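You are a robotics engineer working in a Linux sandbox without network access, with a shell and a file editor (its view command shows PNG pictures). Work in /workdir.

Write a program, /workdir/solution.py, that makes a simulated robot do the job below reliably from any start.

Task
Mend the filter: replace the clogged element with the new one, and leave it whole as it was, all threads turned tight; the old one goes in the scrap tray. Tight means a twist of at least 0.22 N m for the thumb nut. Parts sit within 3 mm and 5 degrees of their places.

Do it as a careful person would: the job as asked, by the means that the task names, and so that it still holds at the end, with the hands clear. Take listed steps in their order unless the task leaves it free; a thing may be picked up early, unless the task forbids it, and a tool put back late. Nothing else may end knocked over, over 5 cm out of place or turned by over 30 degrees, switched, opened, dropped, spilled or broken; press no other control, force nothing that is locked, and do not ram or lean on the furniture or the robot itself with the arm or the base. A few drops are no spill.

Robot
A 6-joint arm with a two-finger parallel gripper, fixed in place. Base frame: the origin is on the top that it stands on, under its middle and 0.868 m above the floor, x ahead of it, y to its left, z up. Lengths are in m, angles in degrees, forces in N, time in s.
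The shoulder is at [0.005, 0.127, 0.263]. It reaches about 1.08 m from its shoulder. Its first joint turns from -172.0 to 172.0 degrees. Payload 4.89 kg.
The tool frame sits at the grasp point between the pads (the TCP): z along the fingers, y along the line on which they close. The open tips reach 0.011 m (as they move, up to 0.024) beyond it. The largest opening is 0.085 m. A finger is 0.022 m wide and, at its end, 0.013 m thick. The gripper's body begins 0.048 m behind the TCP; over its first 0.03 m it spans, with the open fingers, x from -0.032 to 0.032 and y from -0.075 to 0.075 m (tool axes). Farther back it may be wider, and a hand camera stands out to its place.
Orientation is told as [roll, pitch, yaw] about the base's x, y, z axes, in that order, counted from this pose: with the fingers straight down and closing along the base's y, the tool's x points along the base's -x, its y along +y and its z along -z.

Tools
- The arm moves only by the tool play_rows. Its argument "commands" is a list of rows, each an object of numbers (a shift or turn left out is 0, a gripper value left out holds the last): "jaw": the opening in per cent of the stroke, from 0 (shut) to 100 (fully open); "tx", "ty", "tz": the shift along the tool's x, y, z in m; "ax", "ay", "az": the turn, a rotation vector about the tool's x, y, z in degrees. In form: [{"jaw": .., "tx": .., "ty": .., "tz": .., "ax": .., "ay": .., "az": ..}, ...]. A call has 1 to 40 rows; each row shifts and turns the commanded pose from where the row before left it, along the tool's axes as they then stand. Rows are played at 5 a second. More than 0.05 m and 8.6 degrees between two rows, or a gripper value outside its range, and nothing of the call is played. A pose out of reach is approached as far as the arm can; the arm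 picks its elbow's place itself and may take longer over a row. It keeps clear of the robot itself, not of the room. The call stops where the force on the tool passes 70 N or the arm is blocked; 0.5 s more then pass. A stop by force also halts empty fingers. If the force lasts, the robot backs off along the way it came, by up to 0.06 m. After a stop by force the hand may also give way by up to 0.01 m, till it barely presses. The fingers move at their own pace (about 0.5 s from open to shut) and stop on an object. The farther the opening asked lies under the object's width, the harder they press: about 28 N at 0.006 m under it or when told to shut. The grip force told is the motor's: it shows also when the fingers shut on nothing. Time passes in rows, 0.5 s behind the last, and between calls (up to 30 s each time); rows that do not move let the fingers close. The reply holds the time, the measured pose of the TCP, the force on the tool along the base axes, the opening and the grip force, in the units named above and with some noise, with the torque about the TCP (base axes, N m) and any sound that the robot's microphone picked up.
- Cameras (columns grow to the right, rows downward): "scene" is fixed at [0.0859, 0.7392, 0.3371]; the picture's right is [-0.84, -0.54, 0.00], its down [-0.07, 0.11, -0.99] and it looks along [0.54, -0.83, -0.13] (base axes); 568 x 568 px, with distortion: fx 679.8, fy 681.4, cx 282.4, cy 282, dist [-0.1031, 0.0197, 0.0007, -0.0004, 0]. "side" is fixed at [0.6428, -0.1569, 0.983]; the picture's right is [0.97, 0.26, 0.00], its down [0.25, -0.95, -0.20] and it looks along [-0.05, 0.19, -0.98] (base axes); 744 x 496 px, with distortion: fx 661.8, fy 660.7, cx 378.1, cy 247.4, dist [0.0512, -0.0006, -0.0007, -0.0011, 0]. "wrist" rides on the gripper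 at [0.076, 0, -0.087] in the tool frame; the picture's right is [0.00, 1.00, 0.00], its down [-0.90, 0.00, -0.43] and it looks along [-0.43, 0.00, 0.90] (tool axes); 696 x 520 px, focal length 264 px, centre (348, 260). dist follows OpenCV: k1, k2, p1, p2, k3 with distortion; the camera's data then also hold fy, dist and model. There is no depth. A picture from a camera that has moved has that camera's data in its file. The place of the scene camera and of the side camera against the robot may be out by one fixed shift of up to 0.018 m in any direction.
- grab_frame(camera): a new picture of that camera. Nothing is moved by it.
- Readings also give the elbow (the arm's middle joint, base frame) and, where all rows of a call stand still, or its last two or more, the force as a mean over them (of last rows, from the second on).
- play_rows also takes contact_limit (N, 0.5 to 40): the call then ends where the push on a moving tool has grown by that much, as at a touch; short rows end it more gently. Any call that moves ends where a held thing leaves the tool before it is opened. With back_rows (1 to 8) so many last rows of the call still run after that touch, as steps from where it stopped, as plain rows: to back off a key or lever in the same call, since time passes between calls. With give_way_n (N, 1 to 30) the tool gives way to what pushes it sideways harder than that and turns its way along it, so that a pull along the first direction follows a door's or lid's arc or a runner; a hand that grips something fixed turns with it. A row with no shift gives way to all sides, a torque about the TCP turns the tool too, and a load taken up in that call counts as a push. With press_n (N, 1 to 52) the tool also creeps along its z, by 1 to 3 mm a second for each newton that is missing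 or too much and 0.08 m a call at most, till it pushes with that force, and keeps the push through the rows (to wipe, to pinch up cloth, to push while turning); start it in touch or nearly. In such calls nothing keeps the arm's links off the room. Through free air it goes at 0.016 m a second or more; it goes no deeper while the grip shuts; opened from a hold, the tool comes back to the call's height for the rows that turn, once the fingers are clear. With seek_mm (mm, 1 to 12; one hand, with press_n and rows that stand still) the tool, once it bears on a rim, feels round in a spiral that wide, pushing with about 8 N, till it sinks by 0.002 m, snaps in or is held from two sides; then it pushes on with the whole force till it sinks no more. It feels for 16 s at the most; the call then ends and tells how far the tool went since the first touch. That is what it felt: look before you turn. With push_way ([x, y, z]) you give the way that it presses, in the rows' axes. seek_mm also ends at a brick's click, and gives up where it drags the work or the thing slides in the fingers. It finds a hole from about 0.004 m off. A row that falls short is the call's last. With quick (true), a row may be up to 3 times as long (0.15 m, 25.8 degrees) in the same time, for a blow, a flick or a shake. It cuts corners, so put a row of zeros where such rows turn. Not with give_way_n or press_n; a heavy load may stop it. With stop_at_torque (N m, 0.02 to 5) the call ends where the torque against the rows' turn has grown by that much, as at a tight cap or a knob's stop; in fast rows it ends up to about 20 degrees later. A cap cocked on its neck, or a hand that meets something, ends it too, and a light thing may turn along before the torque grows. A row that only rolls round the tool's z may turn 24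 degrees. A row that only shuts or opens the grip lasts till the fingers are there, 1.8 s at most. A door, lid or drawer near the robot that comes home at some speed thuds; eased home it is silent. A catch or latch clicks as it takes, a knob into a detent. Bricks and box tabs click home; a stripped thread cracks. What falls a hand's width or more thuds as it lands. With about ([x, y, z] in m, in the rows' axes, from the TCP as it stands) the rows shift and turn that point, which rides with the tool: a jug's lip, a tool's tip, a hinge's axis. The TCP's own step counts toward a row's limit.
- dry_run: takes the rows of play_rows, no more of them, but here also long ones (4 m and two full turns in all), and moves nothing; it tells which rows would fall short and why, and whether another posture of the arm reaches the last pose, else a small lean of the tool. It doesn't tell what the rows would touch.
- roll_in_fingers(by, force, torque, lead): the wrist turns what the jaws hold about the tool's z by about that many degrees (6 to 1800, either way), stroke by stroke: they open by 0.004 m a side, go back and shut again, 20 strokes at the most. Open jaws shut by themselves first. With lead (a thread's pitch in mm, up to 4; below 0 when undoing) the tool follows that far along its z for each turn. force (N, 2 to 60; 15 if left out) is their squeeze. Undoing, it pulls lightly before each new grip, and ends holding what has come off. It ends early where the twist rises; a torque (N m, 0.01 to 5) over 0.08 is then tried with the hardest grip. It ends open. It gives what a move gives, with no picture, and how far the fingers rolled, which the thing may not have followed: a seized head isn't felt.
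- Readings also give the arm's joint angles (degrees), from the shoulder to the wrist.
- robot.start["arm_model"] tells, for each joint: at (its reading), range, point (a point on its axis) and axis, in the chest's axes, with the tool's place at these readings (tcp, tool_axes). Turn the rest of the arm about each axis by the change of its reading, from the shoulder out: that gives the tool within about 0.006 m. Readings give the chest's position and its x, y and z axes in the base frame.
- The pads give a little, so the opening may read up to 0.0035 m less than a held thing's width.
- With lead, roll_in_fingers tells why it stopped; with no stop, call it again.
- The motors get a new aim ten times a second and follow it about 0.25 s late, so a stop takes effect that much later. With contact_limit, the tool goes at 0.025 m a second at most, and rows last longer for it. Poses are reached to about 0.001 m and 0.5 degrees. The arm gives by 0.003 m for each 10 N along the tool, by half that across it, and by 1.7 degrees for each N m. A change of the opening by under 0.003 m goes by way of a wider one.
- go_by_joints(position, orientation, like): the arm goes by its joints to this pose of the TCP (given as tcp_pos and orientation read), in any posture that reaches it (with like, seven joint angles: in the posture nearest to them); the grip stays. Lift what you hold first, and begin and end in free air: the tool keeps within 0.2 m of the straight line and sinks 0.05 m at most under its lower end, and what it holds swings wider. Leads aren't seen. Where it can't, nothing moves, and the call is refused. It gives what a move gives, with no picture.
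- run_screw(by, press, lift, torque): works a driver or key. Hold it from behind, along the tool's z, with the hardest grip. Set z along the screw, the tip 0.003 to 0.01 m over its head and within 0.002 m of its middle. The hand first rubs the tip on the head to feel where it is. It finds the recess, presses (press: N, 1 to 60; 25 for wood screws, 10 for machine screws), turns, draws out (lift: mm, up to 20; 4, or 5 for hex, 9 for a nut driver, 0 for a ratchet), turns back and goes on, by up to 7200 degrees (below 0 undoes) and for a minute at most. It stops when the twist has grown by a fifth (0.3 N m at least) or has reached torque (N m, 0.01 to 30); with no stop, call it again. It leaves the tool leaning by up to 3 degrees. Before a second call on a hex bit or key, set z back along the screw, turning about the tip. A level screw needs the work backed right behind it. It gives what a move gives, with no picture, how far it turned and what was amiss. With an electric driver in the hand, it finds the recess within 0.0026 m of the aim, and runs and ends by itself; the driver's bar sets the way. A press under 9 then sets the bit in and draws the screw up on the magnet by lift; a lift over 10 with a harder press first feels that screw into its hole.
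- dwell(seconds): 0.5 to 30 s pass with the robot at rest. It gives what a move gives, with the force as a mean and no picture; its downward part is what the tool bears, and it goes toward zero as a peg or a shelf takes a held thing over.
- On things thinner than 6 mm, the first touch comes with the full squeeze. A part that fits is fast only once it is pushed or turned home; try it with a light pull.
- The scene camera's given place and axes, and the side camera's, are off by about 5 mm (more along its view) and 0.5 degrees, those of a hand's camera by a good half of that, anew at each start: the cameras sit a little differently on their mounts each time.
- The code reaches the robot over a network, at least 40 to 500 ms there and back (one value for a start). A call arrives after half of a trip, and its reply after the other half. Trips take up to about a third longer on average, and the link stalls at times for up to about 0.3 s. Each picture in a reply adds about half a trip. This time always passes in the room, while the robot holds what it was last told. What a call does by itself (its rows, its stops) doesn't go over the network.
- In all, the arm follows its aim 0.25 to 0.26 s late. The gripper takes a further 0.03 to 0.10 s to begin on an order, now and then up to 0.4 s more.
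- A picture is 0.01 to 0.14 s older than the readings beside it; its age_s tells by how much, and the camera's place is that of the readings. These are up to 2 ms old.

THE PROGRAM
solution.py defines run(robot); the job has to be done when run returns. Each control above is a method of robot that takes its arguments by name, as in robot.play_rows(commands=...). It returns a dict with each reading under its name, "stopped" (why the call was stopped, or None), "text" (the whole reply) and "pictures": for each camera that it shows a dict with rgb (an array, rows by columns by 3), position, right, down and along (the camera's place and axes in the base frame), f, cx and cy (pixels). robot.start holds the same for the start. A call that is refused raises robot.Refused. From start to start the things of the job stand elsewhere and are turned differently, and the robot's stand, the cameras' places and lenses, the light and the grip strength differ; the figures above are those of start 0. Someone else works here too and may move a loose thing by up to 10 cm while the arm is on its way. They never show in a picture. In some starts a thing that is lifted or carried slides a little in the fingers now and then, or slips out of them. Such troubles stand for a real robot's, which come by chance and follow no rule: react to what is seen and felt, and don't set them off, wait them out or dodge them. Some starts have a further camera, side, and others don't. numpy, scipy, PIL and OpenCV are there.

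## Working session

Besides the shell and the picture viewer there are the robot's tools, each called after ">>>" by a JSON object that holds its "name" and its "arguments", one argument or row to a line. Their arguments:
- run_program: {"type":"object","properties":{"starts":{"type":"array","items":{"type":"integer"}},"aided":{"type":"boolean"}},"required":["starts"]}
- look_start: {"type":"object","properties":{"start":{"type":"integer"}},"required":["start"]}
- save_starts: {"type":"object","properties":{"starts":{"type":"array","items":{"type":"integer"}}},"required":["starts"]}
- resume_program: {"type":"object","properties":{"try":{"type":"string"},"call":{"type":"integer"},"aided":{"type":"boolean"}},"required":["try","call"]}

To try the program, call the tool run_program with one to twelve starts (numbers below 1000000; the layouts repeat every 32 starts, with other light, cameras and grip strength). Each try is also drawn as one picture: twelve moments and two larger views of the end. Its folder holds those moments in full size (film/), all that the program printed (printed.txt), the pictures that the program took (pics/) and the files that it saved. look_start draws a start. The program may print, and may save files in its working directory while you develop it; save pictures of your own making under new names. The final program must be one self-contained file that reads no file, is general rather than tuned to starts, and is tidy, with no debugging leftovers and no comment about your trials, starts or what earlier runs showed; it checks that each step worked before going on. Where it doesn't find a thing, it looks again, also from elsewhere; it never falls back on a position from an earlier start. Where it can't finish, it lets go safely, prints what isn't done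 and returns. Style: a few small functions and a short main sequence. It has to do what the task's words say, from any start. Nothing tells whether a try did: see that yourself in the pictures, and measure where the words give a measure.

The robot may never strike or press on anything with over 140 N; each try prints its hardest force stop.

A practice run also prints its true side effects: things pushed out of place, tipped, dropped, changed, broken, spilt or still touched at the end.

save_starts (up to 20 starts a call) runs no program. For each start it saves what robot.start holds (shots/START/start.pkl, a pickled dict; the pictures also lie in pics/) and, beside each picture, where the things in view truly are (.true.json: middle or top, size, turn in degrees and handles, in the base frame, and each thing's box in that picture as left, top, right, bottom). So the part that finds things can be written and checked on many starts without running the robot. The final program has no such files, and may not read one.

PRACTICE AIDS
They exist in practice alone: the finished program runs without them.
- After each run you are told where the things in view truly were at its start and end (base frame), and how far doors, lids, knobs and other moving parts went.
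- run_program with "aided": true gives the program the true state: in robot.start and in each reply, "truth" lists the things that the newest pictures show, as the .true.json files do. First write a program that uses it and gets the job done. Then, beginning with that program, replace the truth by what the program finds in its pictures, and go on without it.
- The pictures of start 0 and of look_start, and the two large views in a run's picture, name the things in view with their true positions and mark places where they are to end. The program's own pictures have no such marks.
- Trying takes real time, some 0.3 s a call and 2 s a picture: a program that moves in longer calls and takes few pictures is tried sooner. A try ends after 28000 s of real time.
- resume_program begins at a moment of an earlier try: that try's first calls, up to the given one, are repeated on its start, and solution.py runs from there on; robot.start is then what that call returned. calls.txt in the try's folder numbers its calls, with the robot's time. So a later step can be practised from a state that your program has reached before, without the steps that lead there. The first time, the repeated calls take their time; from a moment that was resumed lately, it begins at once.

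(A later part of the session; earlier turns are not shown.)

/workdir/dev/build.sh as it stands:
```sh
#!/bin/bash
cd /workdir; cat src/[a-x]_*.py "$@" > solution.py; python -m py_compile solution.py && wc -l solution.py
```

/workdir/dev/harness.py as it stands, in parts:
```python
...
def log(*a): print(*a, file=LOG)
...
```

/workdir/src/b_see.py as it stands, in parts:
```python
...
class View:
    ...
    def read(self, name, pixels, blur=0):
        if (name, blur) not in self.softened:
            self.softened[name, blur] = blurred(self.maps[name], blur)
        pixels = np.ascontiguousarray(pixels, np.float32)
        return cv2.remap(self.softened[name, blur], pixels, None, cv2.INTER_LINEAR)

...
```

>>> {"name": "run_program", "arguments": {
  "starts": [179,183,187,190,198,199,200,201],
  "aided": true
}}

```text
start 179: the program ran to its end; ended at 846 s after 199 calls; force stops 0; side effects: none; picture: runs/038_start179/film.png
truly, at the start (base frame, m): element middle [0.513, 0.03, 0.027], turned 86.0 degrees; filter bowl middle [0.7, 0.085, 0.073], turned 180.0 degrees; thumb nut middle [0.7, 0.085, 0.116], turned 180.0 degrees; clogged element middle [0.7, 0.085, 0.067], turned 180.0 degrees; scrap tray top [0.87, 0.09, 0.004], turned 180.0 degrees; sanding block middle [0.5, -0.13, 0.015], turned -176.0 degrees; scrap tray middle [0.87, 0.09, 0.011], turned 180.0 degrees; chip brush middle [0.655, -0.175, 0.008], turned -90.0 degrees
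truly, at the end (base frame, m): element middle [0.7, 0.085, 0.067], turned 96.0 degrees; filter bowl middle [0.701, 0.085, 0.073], turned 179.0 degrees; thumb nut middle [0.7, 0.085, 0.116], turned 101.0 degrees; clogged element middle [0.863, 0.086, 0.031], turned -180.0 degrees; scrap tray top [0.87, 0.09, 0.004], turned 180.0 degrees; scrap tray middle [0.87, 0.09, 0.011], turned 180.0 degrees; engraved plate middle [0.885, -0.15, 0.008], turned -179.0 degrees; outfeed tray middle [0.81, -0.15, 0.007], turned 180.0 degrees; black plate middle [1.016, -0.15, 0.008], turned -180.0 degrees; chip brush middle [0.655, -0.175, 0.008], turned -90.0 degrees; black plate middle [1.09, -0.15, 0.008], turned 178.0 degrees; infeed tray middle [1.09, -0.15, 0.007], turned 180.0 degrees; top tool cabinet drawer middle [0.715, 0.058, -0.169], slid to 0.0 (shut 0.0, open 0.375); black plate middle [1.165, -0.15, 0.008], turned -179.0 degrees; sanding block middle [0.5, -0.13, 0.015], turned -176.0 degrees; engraving bit middle [0.818, -0.36, 0.032], turned 180.0 degrees
truly, parts that move: gauge lift lever turns from 0 (shut) to 50 (open) degrees: -0 at the start, -0 to -0 on the way, -0 at the end; top tool cabinet drawer slides from 0 (shut) to 375 (open) mm: 0 at the start, 0 to 0 on the way, 0 at the end; second tool cabinet drawer slides from 0 (shut) to 375 (open) mm: 0 at the start, 0 to 0 on the way, 0 at the end; gauge plunger slides from 0 (shut) to 26 (open) mm: -0 at the start, -0 to -0 on the way, -0 at the end; third tool cabinet drawer slides from 0 (shut) to 375 (open) mm: 0 at the start, 0 to 0 on the way, 0 at the end; bench scale tare button slides from 0 (shut) to 2 (open) mm: -0 at the start, -0 to -0 on the way, -0 at the end
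Trying again: stopped in row 12: the held thing left the tool; the commanded pose is now the measured one
The filter is mended.

start 183: the program ran to its end; ended at 815 s after 179 calls; force stops 0; side effects: none; picture: runs/038_start183/film.png
truly, at the start (base frame, m): element middle [0.59, 0.078, 0.027], turned -143.0 degrees; filter bowl middle [0.7, 0.085, 0.073], turned -180.0 degrees; thumb nut middle [0.7, 0.085, 0.116], turned -180.0 degrees; clogged element middle [0.7, 0.085, 0.067], turned -180.0 degrees; scrap tray top [0.87, 0.09, 0.004], turned -180.0 degrees; gauge lift lever middle [0.492, -0.321, 0.148], turned to -0.0 degrees (shut 0.0, open 50.0); sanding block middle [0.5, -0.13, 0.015], turned -176.0 degrees; sponge middle [0.34, -0.13, 0.016]; gauge plunger middle [0.54, -0.34, 0.069], slid to -0.0 (shut 0.0, open 0.026); chip brush middle [0.655, -0.175, 0.008], turned -90.0 degrees; bench scale tare button middle [0.265, -0.274, 0.019], slid to -0.0 (shut 0.0, open 0.002)
truly, at the end (base frame, m): element middle [0.7, 0.085, 0.067], turned -144.0 degrees; filter bowl middle [0.7, 0.086, 0.073], turned -180.0 degrees; thumb nut middle [0.7, 0.085, 0.116], turned 137.0 degrees; clogged element middle [0.867, 0.092, 0.031], turned 180.0 degrees; scrap tray top [0.87, 0.09, 0.004], turned -180.0 degrees; scrap tray middle [0.87, 0.09, 0.011], turned -180.0 degrees; engraved plate middle [0.885, -0.15, 0.008], turned -179.0 degrees; outfeed tray middle [0.81, -0.15, 0.007], turned 180.0 degrees; black plate middle [1.016, -0.15, 0.008], turned -179.0 degrees; black plate middle [1.09, -0.15, 0.008], turned 178.0 degrees; infeed tray middle [1.09, -0.15, 0.007], turned -180.0 degrees; chip brush middle [0.655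, -0.175, 0.008], turned -90.0 degrees; top tool cabinet drawer middle [0.715, 0.059, -0.169], slid to 0.0 (shut 0.0, open 0.375); sanding block middle [0.5, -0.13, 0.015], turned -176.0 degrees; engraving bit middle [0.754, -0.36, 0.032], turned -180.0 degrees; bit block middle [0.77, -0.36, 0.012], turned -180.0 degrees
truly, parts that move: gauge lift lever turns from 0 (shut) to 50 (open) degrees: -0 at the start, -0 to -0 on the way, -0 at the end; gauge plunger slides from 0 (shut) to 26 (open) mm: -0 at the start, -0 to -0 on the way, -0 at the end; bench scale tare button slides from 0 (shut) to 2 (open) mm: -0 at the start, -0 to -0 on the way, -0 at the end; top tool cabinet drawer slides from 0 (shut) to 375 (open) mm: 0 at the start, 0 to 0 on the way, 0 at the end; second tool cabinet drawer slides from 0 (shut) to 375 (open) mm: 0 at the start, 0 to 0 on the way, 0 at the end
The filter is mended.

start 187: the program ran to its end; ended at 794 s after 178 calls; force stops 0; side effects: none; picture: runs/038_start187/film.png
truly, at the start (base frame, m): element middle [0.305, -0.341, 0.027], turned -53.0 degrees; filter bowl middle [0.414, -0.435, 0.073], turned 135.0 degrees; thumb nut middle [0.414, -0.435, 0.116], turned 135.0 degrees; clogged element middle [0.414, -0.435, 0.067], turned 135.0 degrees; scrap tray top [0.537, -0.552, 0.004], turned 135.0 degrees; gauge lift lever middle [-0.02, -0.575, 0.148], turned to -0.0 degrees (shut 0.0, open 50.0); gauge plunger middle [0.0, -0.622, 0.069], slid to -0.0 (shut 0.0, open 0.026); sanding block middle [0.12, -0.445, 0.015], turned 139.0 degrees; chip brush middle [0.198, -0.587, 0.008], turned -135.0 degrees; sponge middle [0.007, -0.332, 0.016]; engraving bit middle [0.137, -0.788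, 0.032], turned 135.0 degrees; bench scale middle [-0.17, -0.481, 0.009], turned 135.0 degrees; outfeed tray middle [0.325, -0.679, 0.007], turned 135.0 degrees; engraving bit middle [0.16, -0.81, 0.032], turned 135.0 degrees; bit block middle [0.148, -0.799, 0.012], turned 135.0 degrees; emergency stop middle [0.012, -0.861, 0.1], slid to 0.0 (shut 0.0, open 0.008)
truly, at the end (base frame, m): element middle [0.413, -0.435, 0.067], turned -38.0 degrees; filter bowl middle [0.413, -0.434, 0.073], turned 134.0 degrees; thumb nut middle [0.414, -0.435, 0.116], turned 118.0 degrees; clogged element middle [0.536, -0.545, 0.031], turned 135.0 degrees; scrap tray top [0.537, -0.552, 0.004], turned 135.0 degrees; scrap tray middle [0.537, -0.552, 0.011], turned 135.0 degrees; engraved plate middle [0.378, -0.732, 0.008], turned 136.0 degrees; outfeed tray middle [0.325, -0.679, 0.007], turned 135.0 degrees; black plate middle [0.471, -0.824, 0.008], turned 135.0 degrees; chip brush middle [0.198, -0.587, 0.008], turned -135.0 degrees; black plate middle [0.523, -0.877, 0.008], turned 133.0 degrees; infeed tray middle [0.523, -0.877, 0.007], turned 135.0 degrees; top tool cabinet drawer middle [0.406, -0.464, -0.169], slid to 0.0 (shut 0.0, open 0.375); black plate middle [0.576, -0.93, 0.008], turned 136.0 degrees; sanding block middle [0.12, -0.445, 0.015], turned 139.0 degrees; engraving bit middle [0.182, -0.833, 0.032], turned 135.0 degrees
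truly, parts that move: gauge lift lever turns from 0 (shut) to 50 (open) degrees: -0 at the start, -0 to -0 on the way, -0 at the end; gauge plunger slides from 0 (shut) to 26 (open) mm: -0 at the start, -0 to -0 on the way, -0 at the end; emergency stop slides from 0 (shut) to 8 (open) mm: 0 at the start, 0 to 0 on the way, 0 at the end; top tool cabinet drawer slides from 0 (shut) to 375 (open) mm: 0 at the start, 0 to 0 on the way, 0 at the end; second tool cabinet drawer slides from 0 (shut) to 375 (open) mm: 0 at the start, 0 to 0 on the way, 0 at the end; third tool cabinet drawer slides from 0 (shut) to 375 (open) mm: 0 at the start, 0 to 0 on the way, 0 at the end
The filter is mended.

start 190: the program ran to its end; ended at 797 s after 175 calls; force stops 0; side effects: none; picture: runs/038_start190/film.png
truly, at the start (base frame, m): element middle [0.049, 0.436, 0.027], turned 114.0 degrees; filter bowl middle [0.015, 0.7, 0.073], turned -90.0 degrees; thumb nut middle [0.015, 0.7, 0.116], turned -90.0 degrees; clogged element middle [0.015, 0.7, 0.067], turned -90.0 degrees; scrap tray top [0.01, 0.87, 0.004], turned -90.0 degrees; gauge lift lever middle [0.421, 0.492, 0.148], turned to -0.0 degrees (shut 0.0, open 50.0); gauge plunger middle [0.44, 0.54, 0.069], slid to -0.0 (shut 0.0, open 0.026); sanding block middle [0.23, 0.5, 0.015], turned -86.0 degrees; chip brush middle [0.275, 0.655, 0.008], turned 0.0 degrees; sponge middle [0.23, 0.34, 0.016]; engraving bit middle [0.46, 0.754, 0.032], turned -90.0 degrees; outfeed tray middle [0.25, 0.81, 0.007], turned -90.0 degrees; engraving bit middle [0.46, 0.786, 0.032], turned -90.0 degrees; bit block middle [0.46, 0.77, 0.012], turned -90.0 degrees; emergency stop middle [0.601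, 0.717, 0.1], slid to 0.0 (shut 0.0, open 0.008); engraving bit middle [0.46, 0.818, 0.032], turned -90.0 degrees
truly, at the end (base frame, m): element middle [0.015, 0.7, 0.067], turned 144.0 degrees; filter bowl middle [0.015, 0.699, 0.073], turned -90.0 degrees; thumb nut middle [0.015, 0.7, 0.116], turned -132.0 degrees; clogged element middle [0.011, 0.863, 0.031], turned -90.0 degrees; scrap tray top [0.01, 0.87, 0.004], turned -90.0 degrees; scrap tray middle [0.01, 0.87, 0.011], turned -90.0 degrees; engraved plate middle [0.25, 0.885, 0.008], turned -89.0 degrees; outfeed tray middle [0.25, 0.81, 0.007], turned -90.0 degrees; black plate middle [0.25, 1.016, 0.008], turned -90.0 degrees; chip brush middle [0.275, 0.655, 0.008], turned 0.0 degrees; black plate middle [0.25, 1.09, 0.008], turned -92.0 degrees; infeed tray middle [0.25, 1.09, 0.007], turned -90.0 degrees; top tool cabinet drawer middle [0.042, 0.715, -0.169], slid to 0.0 (shut 0.0, open 0.375); black plate middle [0.25, 1.165, 0.008], turned -89.0 degrees; sanding block middle [0.23, 0.5, 0.015], turned -86.0 degrees; engraving bit middle [0.46, 0.818, 0.032], turned -90.0 degrees
truly, parts that move: gauge lift lever turns from 0 (shut) to 50 (open) degrees: -0 at the start, -0 to -0 on the way, -0 at the end; gauge plunger slides from 0 (shut) to 26 (open) mm: -0 at the start, -0 to -0 on the way, -0 at the end; emergency stop slides from 0 (shut) to 8 (open) mm: 0 at the start, 0 to 0 on the way, 0 at the end; top tool cabinet drawer slides from 0 (shut) to 375 (open) mm: 0 at the start, 0 to 0 on the way, 0 at the end; second tool cabinet drawer slides from 0 (shut) to 375 (open) mm: 0 at the start, 0 to 0 on the way, 0 at the end; third tool cabinet drawer slides from 0 (shut) to 375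 (open) mm: 0 at the start, 0 to 0 on the way, 0 at the end; bench scale tare button slides from 0 (shut) to 2 (open) mm: -0 at the start, -0 to -0 on the way, -0 at the end
The filter is mended.

start 198: the program ran to its end; ended at 800 s after 175 calls; force stops 0; side effects: none; picture: runs/038_start198/film.png
truly, at the start (base frame, m): element middle [0.112, 0.654, 0.027], turned -148.0 degrees; filter bowl middle [0.015, 0.7, 0.073], turned -90.0 degrees; thumb nut middle [0.015, 0.7, 0.116], turned -90.0 degrees; clogged element middle [0.015, 0.7, 0.067], turned -90.0 degrees; scrap tray top [0.01, 0.87, 0.004], turned -90.0 degrees; sanding block middle [0.23, 0.5, 0.015], turned -86.0 degrees; chip brush middle [0.275, 0.655, 0.008], turned 0.0 degrees; gauge lift lever middle [0.421, 0.492, 0.148], turned to -0.0 degrees (shut 0.0, open 50.0); outfeed tray middle [0.25, 0.81, 0.007], turned -90.0 degrees; gauge plunger middle [0.44, 0.54, 0.069], slid to -0.0 (shut 0.0, open 0.026); sponge middle [0.23, 0.34, 0.016]; engraved plate middle [0.25, 0.885, 0.008], turned -89.0 degrees; scrap tray middle [0.01, 0.87, 0.011], turned -90.0 degrees; engraving bit middle [0.46, 0.754, 0.032], turned -90.0 degrees; engraving bit middle [0.46, 0.786, 0.032], turned -90.0 degrees
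truly, at the end (base frame, m): element middle [0.016, 0.7, 0.067], turned 162.0 degrees; filter bowl middle [0.016, 0.7, 0.073], turned -90.0 degrees; thumb nut middle [0.015, 0.7, 0.116], turned -119.0 degrees; clogged element middle [0.007, 0.868, 0.031], turned -90.0 degrees; scrap tray top [0.01, 0.87, 0.004], turned -90.0 degrees; scrap tray middle [0.01, 0.87, 0.011], turned -90.0 degrees; engraved plate middle [0.25, 0.885, 0.008], turned -89.0 degrees; outfeed tray middle [0.25, 0.81, 0.007], turned -90.0 degrees; black plate middle [0.25, 1.016, 0.008], turned -90.0 degrees; black plate middle [0.25, 1.09, 0.008], turned -92.0 degrees; infeed tray middle [0.25, 1.09, 0.007], turned -90.0 degrees; chip brush middle [0.275, 0.655, 0.008], turned 0.0 degrees; top tool cabinet drawer middle [0.042, 0.715, -0.169], slid to 0.0 (shut 0.0, open 0.375); black plate middle [0.25, 1.165, 0.008], turned -89.0 degrees; sanding block middle [0.23, 0.5, 0.015], turned -86.0 degrees; engraving bit middle [0.46, 0.818, 0.032], turned -90.0 degrees
truly, parts that move: gauge lift lever turns from 0 (shut) to 50 (open) degrees: -0 at the start, -0 to -0 on the way, -0 at the end; gauge plunger slides from 0 (shut) to 26 (open) mm: -0 at the start, -0 to -0 on the way, -0 at the end; top tool cabinet drawer slides from 0 (shut) to 375 (open) mm: 0 at the start, 0 to 0 on the way, 0 at the end; second tool cabinet drawer slides from 0 (shut) to 375 (open) mm: 0 at the start, 0 to 0 on the way, 0 at the end
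The filter is mended.

start 199: the program ran to its end; ended at 850 s after 180 calls; force stops 0; side effects: none; picture: runs/038_start199/film.png
truly, at the start (base frame, m): element middle [0.399, -0.474, 0.027], turned 158.0 degrees; filter bowl middle [0.555, -0.506, 0.073], turned 135.0 degrees; thumb nut middle [0.555, -0.506, 0.116], turned 135.0 degrees; clogged element middle [0.555, -0.506, 0.067], turned 135.0 degrees; scrap tray top [0.679, -0.622, 0.004], turned 135.0 degrees
truly, at the end (base frame, m): element middle [0.555, -0.506, 0.067], turned -129.0 degrees; filter bowl middle [0.554, -0.505, 0.073], turned 136.0 degrees; thumb nut middle [0.555, -0.506, 0.116], turned 63.0 degrees; clogged element middle [0.67, -0.618, 0.031], turned 135.0 degrees; scrap tray top [0.679, -0.622, 0.004], turned 135.0 degrees; scrap tray middle [0.679, -0.622, 0.011], turned 135.0 degrees; engraved plate middle [0.52, -0.803, 0.008], turned 136.0 degrees; outfeed tray middle [0.467, -0.75, 0.007], turned 135.0 degrees; black plate middle [0.612, -0.895, 0.008], turned 135.0 degrees; chip brush middle [0.339, -0.658, 0.008], turned -135.0 degrees; black plate middle [0.665, -0.948, 0.008], turned 133.0 degrees; infeed tray middle [0.665, -0.948, 0.007], turned 135.0 degrees; top tool cabinet drawer middle [0.547, -0.535, -0.169], slid to 0.0 (shut 0.0, open 0.375); black plate middle [0.718, -1.001, 0.008], turned 136.0 degrees; sanding block middle [0.262, -0.516, 0.015], turned 139.0 degrees; engraving bit middle [0.324, -0.904, 0.032], turned 135.0 degrees
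truly, parts that move: top tool cabinet drawer slides from 0 (shut) to 375 (open) mm: 0 at the start, 0 to 0 on the way, 0 at the end; second tool cabinet drawer slides from 0 (shut) to 375 (open) mm: 0 at the start, 0 to 0 on the way, 0 at the end; gauge lift lever turns from 0 (shut) to 50 (open) degrees: -0 at the start, -0 to -0 on the way, -0 at the end; gauge plunger slides from 0 (shut) to 26 (open) mm: -0 at the start, -0 to -0 on the way, -0 at the end; third tool cabinet drawer slides from 0 (shut) to 375 (open) mm: 0 at the start, 0 to 0 on the way, 0 at the end; bench scale tare button slides from 0 (shut) to 2 (open) mm: -0 at the start, -0 to -0 on the way, -0 at the end
The filter is mended.

start 200: the program ran to its end; ended at 780 s after 176 calls; force stops 0; side effects: none; picture: runs/038_start200/film.png
truly, at the start (base frame, m): element middle [0.576, 0.065, 0.027], turned 11.0 degrees; filter bowl middle [0.7, 0.085, 0.073], turned -180.0 degrees; thumb nut middle [0.7, 0.085, 0.116], turned -180.0 degrees; clogged element middle [0.7, 0.085, 0.067], turned -180.0 degrees; scrap tray top [0.87, 0.09, 0.004], turned -180.0 degrees
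truly, at the end (base frame, m): element middle [0.7, 0.085, 0.067], turned 1.0 degrees; filter bowl middle [0.7, 0.084, 0.073], turned 165.0 degrees; thumb nut middle [0.7, 0.085, 0.116], turned 150.0 degrees; clogged element middle [0.865, 0.094, 0.031], turned -180.0 degrees; scrap tray top [0.87, 0.09, 0.004], turned 180.0 degrees; scrap tray middle [0.87, 0.09, 0.011], turned 180.0 degrees; engraved plate middle [0.885, -0.15, 0.008], turned -179.0 degrees; outfeed tray middle [0.81, -0.15, 0.007], turned 180.0 degrees; black plate middle [1.016, -0.15, 0.008], turned -179.0 degrees; black plate middle [1.09, -0.15, 0.008], turned 178.0 degrees; chip brush middle [0.655, -0.175, 0.008], turned -90.0 degrees; infeed tray middle [1.09, -0.15, 0.007], turned -180.0 degrees; top tool cabinet drawer middle [0.715, 0.059, -0.169], slid to 0.0 (shut 0.0, open 0.375); black plate middle [1.165, -0.15, 0.008], turned -179.0 degrees; sanding block middle [0.5, -0.13, 0.015], turned -176.0 degrees; engraving bit middle [0.818, -0.36, 0.032], turned -180.0 degrees
truly, parts that move: gauge lift lever turns from 0 (shut) to 50 (open) degrees: -0 at the start, -0 to -0 on the way, -0 at the end; top tool cabinet drawer slides from 0 (shut) to 375 (open) mm: 0 at the start, 0 to 0 on the way, 0 at the end; second tool cabinet drawer slides from 0 (shut) to 375 (open) mm: 0 at the start, 0 to 0 on the way, 0 at the end; gauge plunger slides from 0 (shut) to 26 (open) mm: -0 at the start, -0 to -0 on the way, -0 at the end; third tool cabinet drawer slides from 0 (shut) to 375 (open) mm: 0 at the start, 0 to 0 on the way, 0 at the end
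The filter is mended.

start 201: the program ran to its end; ended at 769 s after 175 calls; force stops 0; side effects: none; picture: runs/038_start201/film.png
truly, at the start (base frame, m): element middle [1.043, -0.025, 0.027], turned 21.0 degrees; filter bowl middle [0.8, 0.015, 0.073], turned 0.0 degrees; thumb nut middle [0.8, 0.015, 0.116], turned 0.0 degrees; clogged element middle [0.8, 0.015, 0.067], turned 0.0 degrees; scrap tray top [0.63, 0.01, 0.004], turned 0.0 degrees; scrap tray middle [0.63, 0.01, 0.011], turned 0.0 degrees
truly, at the end (base frame, m): element middle [0.8, 0.015, 0.067], turned 21.0 degrees; filter bowl middle [0.8, 0.016, 0.073], turned 0.0 degrees; thumb nut middle [0.8, 0.015, 0.116], turned -41.0 degrees; clogged element middle [0.632, 0.009, 0.031], turned 0.0 degrees; scrap tray top [0.63, 0.01, 0.004], turned 0.0 degrees; scrap tray middle [0.63, 0.01, 0.011], turned 0.0 degrees; engraved plate middle [0.615, 0.25, 0.008], turned 1.0 degrees; outfeed tray middle [0.69, 0.25, 0.007], turned 0.0 degrees; black plate middle [0.484, 0.25, 0.008], turned 0.0 degrees; top tool cabinet drawer middle [0.785, 0.041, -0.169], slid to 0.0 (shut 0.0, open 0.375); black plate middle [0.41, 0.25, 0.008], turned -2.0 degrees; infeed tray middle [0.41, 0.25, 0.007], turned 0.0 degrees; chip brush middle [0.845, 0.275, 0.008], turned 90.0 degrees; black plate middle [0.335, 0.25, 0.008], turned 1.0 degrees
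truly, parts that move: top tool cabinet drawer slides from 0 (shut) to 375 (open) mm: 0 at the start, 0 to 0 on the way, 0 at the end; second tool cabinet drawer slides from 0 (shut) to 375 (open) mm: 0 at the start, 0 to 0 on the way, 0 at the end; gauge lift lever turns from 0 (shut) to 50 (open) degrees: -0 at the start, -0 to -0 on the way, -0 at the end; gauge plunger slides from 0 (shut) to 26 (open) mm: -0 at the start, -0 to -0 on the way, -0 at the end; third tool cabinet drawer slides from 0 (shut) to 375 (open) mm: 0 at the start, 0 to 0 on the way, 0 at the end; bench scale tare button slides from 0 (shut) to 2 (open) mm: -0 at the start, -0 to -0 on the way, -0 at the end
The filter is mended.
```

```bash
cd /workdir; cat > dev/slides.py <<'EOF'
import sys,glob,re,numpy as np
for r in sorted(glob.glob('runs/'+sys.argv[1]+'*')):
    L=open(r+'/log.txt').read().splitlines(); F=[]
    for i,l in enumerate(L):
        m=re.match(r'FIT has_slid (.*?) \[(\d+)\] (\[.*?\]) ([\d.]+) err (\[.*?\]) tilt (\d+)/(\d+)',l)
        if m: F.append((i,m))
    for (i,a),(j,b) in zip(F[::2],F[1::2]):
        true=np.array(eval(a[3]))-eval(a[5]); nxt=L[j+1]
        if true[2]<-3 or int(a[7])>4 or np.hypot(*true[:2])>4: print(r[-3:],a[1][:5],a[2],'true move',true.round(0),'tilt',a[7],'|',a[4],a[5],'|',b[4],b[5],b[6],'|',nxt if nxt.startswith('SLID') else '-')
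EOF
python dev/slides.py 038; grep -h TROUBLE runs/038*/log.txt | cut -c1-80
```

```text
200 thumb 144 true move [ 0. -1.  1.] tilt 7 | 0.59 [-0.1, 0.9, 0.4] | 0.61 [-1.0, 0.8, 1.4] 0 | -
TROUBLE in put stopped in row 12: the held thing left the tool; the commanded po
TROUBLE in bring stopped in row 12: the held thing left the tool; the commanded 
```

```bash
cd /workdir; dev/build.sh; awk 'length>120 {print NR": "length}' solution.py; sed -n '/-- handling/,$p' solution.py
```

```text
995 solution.py
    # -- handling

    def pick(self, part, pose, goals):
        """Grip a part in the way that best suits both its pose and one of the goals."""
        cost, tcp, axes = self.costs(part, pose)
        if cost.min() > 60:
            raise Lost(f'the {part.name} is out of reach')
        cost += np.min([self.costs(part, goal)[0] + demerit for goal, demerit in goals], 0)
        cost += 30 * np.hypot(HOLDS[:, 0], HOLDS[:, 2] - .01)
        best = (cost + .15 * self.setbacks * RANDOM.random(len(cost))).argmin()  # vary what keeps failing
        hold, tcp, axes = holds_of(part)[best], tcp[best], axes[best]
        self.arm.open_to(width(part, hold) + PLAY)
        self.travel(tcp, axes)
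        seen, score = (pose, 1) if self.on_filter(pose) else refine(part, [self.picture()], pose, .003, SIDEWAYS)
        if score < TRACE:
            raise Trouble(f'the {part.name} has moved')
        self.arm.follow([(at(tcp + (seen - pose)[:3], self.arm.aim[0][2]), axes)])
        if not self.arm.lower(tcp[2], 5) and self.arm.tcp[2] > tcp[2] + .004:
            tips = [self.arm.tcp + axes @ [0, side * (self.arm.gap / 2 + .006), .016] for side in (-1, 1)]
            self.felt += [[*tip[:2], .008, tip[2]] for tip in tips]
            raise Trouble(f'something is in the way of the fingers at the {part.name}')
        hold = np.r_[(seen[:3] - self.arm.tcp) @ self.arm.axes * [1, 0, 1], hold[3:]]
        self.arm.open_to(0)
        if abs(self.arm.gap - width(part, hold)) > .004:
            raise Trouble(f'the fingers missed the {part.name}')
        self.held, self.felt = (part, hold), []
        if self.on_filter(goals[0][0]):
            self.centre_hold()

    def screw(self, way, until, **options):
        """Turn the nut stroke by stroke, with the fingers level with it, till that stops for the reason given."""
        self.arm.open_to(2 * NUT.radius + PLAY)
        for _ in range(6):
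            tcp = at(self.filter, self.seats[NUT] + NUT_DEPTH)
            if np.linalg.norm(self.arm.tcp - tcp) > .015:
                self.travel(tcp, tool_axes(tcp, -UP, np.array(0)))
            self.arm.follow([(tcp, tool_axes(tcp, -UP, roll_of(*self.arm.aim)))], step=.004, contact_limit=8)
            stopped = self.arm.feel('roll_in_fingers', by=1800 * way, lead=PITCH * way, **options)
            travel = self.arm.reply.get('fingers rolled', 0) / 360 * PITCH / 1000
            self.seats[NUT] = np.clip(self.seats[NUT] - travel, NUT.seat, NUT_LOOSE)
            if stopped:
                break
        if until not in stopped:
            raise Trouble(stopped or 'the thumb nut turns without end')

    def unscrew(self):
        """Undo the nut; that ends with it in the fingers."""
        self.screw(-1, 'come off', force=25)
        self.seats[NUT] = NUT_LOOSE
        self.held = NUT, np.array([0, 0, NUT_DEPTH + .003, 0, 0, -1])

    def holding(self):
        return self.held and self.arm.gap > width(*self.held) / 2

    def check_grip(self):
        if not self.holding():
            raise Trouble(f'the {self.held[0].name} has slipped out')

    def load(self):
        """The pose of the held part."""
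        self.check_grip()
        return carried(self.held[1], self.arm.tcp, self.arm.axes)

    def note_hold(self, pose):
        hold = np.r_[(pose[:3] - self.arm.tcp) @ self.arm.axes, pose[3:] @ self.arm.axes]
        self.held = self.held[0], hold.round(4)

    def centre_hold(self):
        """See how far across the pads the part sits."""
        across = np.r_[self.arm.axes[:, 0], 0, 0, 0]
        seen, score = refine(self.held[0], [self.picture()], self.load(), .004, across[None])
        if score > CLEAR and np.linalg.norm(seen - self.load()) < .005:
            self.note_hold(seen)

    def has_slid(self):
        """See whether the part has slid down or tipped between the pads, and if so, note how it sits now."""
        part, views, load, pinch = self.held[0], [self.picture()], self.load(), self.arm.axes[:, 1]
        down = unit(pinch * pinch[2] - UP)
        ways = np.array([[*down, 0, 0, 0], [*np.cross(pinch, down), 0, 0, 0], [0, 0, 0, *np.cross(pinch, load[3:])]])
        steps = RANDOM.uniform([0, -.02, -1], [.6 * part.height, .02, 1], (3000, 3))
        slid = refine(part, views, load + steps[:100, :1] * ways[0], .003, ways[:1])
        tipped = refine(part, views, normed(load + steps @ ways), .004, ways)
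        seen, score = tipped if tipped[1] > 1.3 * slid[1] else slid
        if score > LIKELY and (seen - load) @ ways[0] > .0015:
            self.note_hold(seen)
            return True

    def draw_off(self):
        """Draw the held part straight up and gently, if it is on the stud."""
        part, load = self.held[0], self.load()
        rise = over(STUD_TOP + .012 + part.height, load[2])
        if self.on_filter(load) and not self.arm.shift(rise * UP, step=.005, contact_limit=20):
            if part is NUT:
                self.seats[NUT] = NUT_LOOSE - PITCH / 1000  # its thread may have caught
            self.check_grip()
            raise Trouble(f'the {part.name} is stuck on the filter')

    def carry(self, goals):
        """Bring the held part over the goal that suits its hold best; gives that goal."""
        part, hold = self.held
        plans = [(*self.costs(part, goal, hold[None]), goal, demerit) for goal, demerit in goals]
        _, (tcp,), (axes,), goal, _ = min(plans, key=lambda plan: plan[0][0] + plan[4])
        self.travel(tcp, axes)
        return goal

    def insert(self, goal):
        """Work the held part down over the stud."""
        self.arm.seat()
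        (part, hold), aside, short = self.held, apart(self.load(), goal), (self.load() - goal)[2]
        if part is BOWL and short > OLD.height - .01 and aside < .005:
            self.held = part, hold * [1, 1, 1, -1, -1, -1]  # it stands squarely on the element, so its lid is down

    def arrived(self, goal):
        return (self.load() - goal)[2] < (.003 if self.held[0] is NUT and self.on_filter(goal) else .015)

    def put(self, goals):
        """Carry the held part to one of the goals, feel it down there and let go."""
        self.draw_off()
        goal = self.carry(goals)
        if self.has_slid():
            goal = self.carry(goals)
        self.arm.shift(at(goal - self.load(), 0))
        self.arm.lower(self.arm.tcp[2] + (goal - self.load())[2] - .012, 4)
        if self.on_filter(goal):
            self.insert(goal)
        if not (self.arrived(goal) or self.has_slid() and self.arrived(goal)):
            raise Trouble(f'the {self.held[0].name} does not go down')
        self.let_go()

    def let_go(self):
        """Open just enough, and rise clear."""
        gap = self.arm.gap
        if self.held:
            (part, hold), self.held = self.held, None
            self.where[part], gap = carried(hold, self.arm.tcp, self.arm.axes), width(part, hold)
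        self.arm.open_to(gap + PLAY)
        self.arm.shift(UP * max(.02, .15 - self.arm.tcp[2]))

    def recover(self):
        """After a trouble: set down what is still held, and get the hand clear."""
        with suppress(Trouble):
            if self.holding():
                return self.put(self.on_bench(self.held[0], self.arm.tcp))
        with suppress(Trouble):
            if self.holding():
                self.arm.lower(.02, 4)
            elif self.held:
                self.fallen.add(self.held[0])
        with suppress(Trouble):
            self.let_go()
            self.arm.call('dwell', seconds=2)  # a fallen part can only be measured at rest

    def attempts(self, step, *arguments):
        """Repeat a step till it finds its work done."""
        self.setbacks = 0
        for _ in range(12):
            try:
                if step(*arguments):
                    return
            except Lost:
                raise
            except Trouble as trouble:
                print(f'Trying again: {trouble}')
                self.setbacks += 1
                self.recover()
        raise Trouble('too many attempts')

    def bring(self, part, goal):
        """True if a part is seen at the 'bench', the 'tray' or the 'filter'; else move it that way."""
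        pose = self.find(part)
        there = dict(bench=self.parked, tray=self.scrapped, filter=self.seated)[goal](part, pose)
        if there and (goal == 'bench' or part not in self.fallen):  # what fell into place is put there properly
            return True
        self.fallen.discard(part)
        goals = self.goals(part, pose, goal)
        if part is NUT and self.on_filter(pose) and self.seats[NUT] < NUT_LOOSE:
            self.unscrew()
        else:
            self.pick(part, pose, goals)
        self.put(goals)

    def tighten(self):
        """Screw the nut down till the wrist feels the twist; True if it went all the way and is seen there."""
        if not self.bring(NUT, 'filter'):
            return False
        self.screw(1, 'torque asked', force=20, torque=TWIST)
        self.let_go()
        if self.seats[NUT] < NUT.seat + .002:
            return self.seated(NUT, self.find(NUT))
        print('The nut is tight too soon: seating the parts anew.')
        for move in (NUT, 'bench'), (BOWL, 'bench'), (NEW, 'bench'), (NEW, 'filter'), (BOWL, 'filter'):
            self.attempts(self.bring, *move)


def run(robot):
    job = Job(robot)
    steps = [('finding the things', job.survey),
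             ('taking the nut off', job.bring, NUT, 'bench'),
             ('taking the bowl off', job.bring, BOWL, 'bench'),
             ('scrapping the clogged element', job.bring, OLD, 'tray'),
             ('fitting the new element', job.bring, NEW, 'filter'),
             ('fitting the bowl', job.bring, BOWL, 'filter'),
             ('fitting and tightening the nut', job.tighten),
             ('checking the scrap tray', job.bring, OLD, 'tray')]
    for done, (_, *step) in enumerate(steps):
        try:
            job.attempts(*step)
        except Trouble as trouble:
            job.recover()
            return print(f'Stopped: {trouble}. Not done:', ', '.join(step[0] for step in steps[done:]))
    job.let_go()
    print('The filter is mended.')
```

```bash
cd /workdir; cp solution.py dev/final_039.py; cp -r src dev/src_039; grep -nE "open\(|pickle|truth|log\(|time\.|start [0-9]" solution.py
```

```text
97:    light, tint = np.log((r + g + b) / 3), np.ptp([r, g, b], axis=0) / (r + g + b)
```

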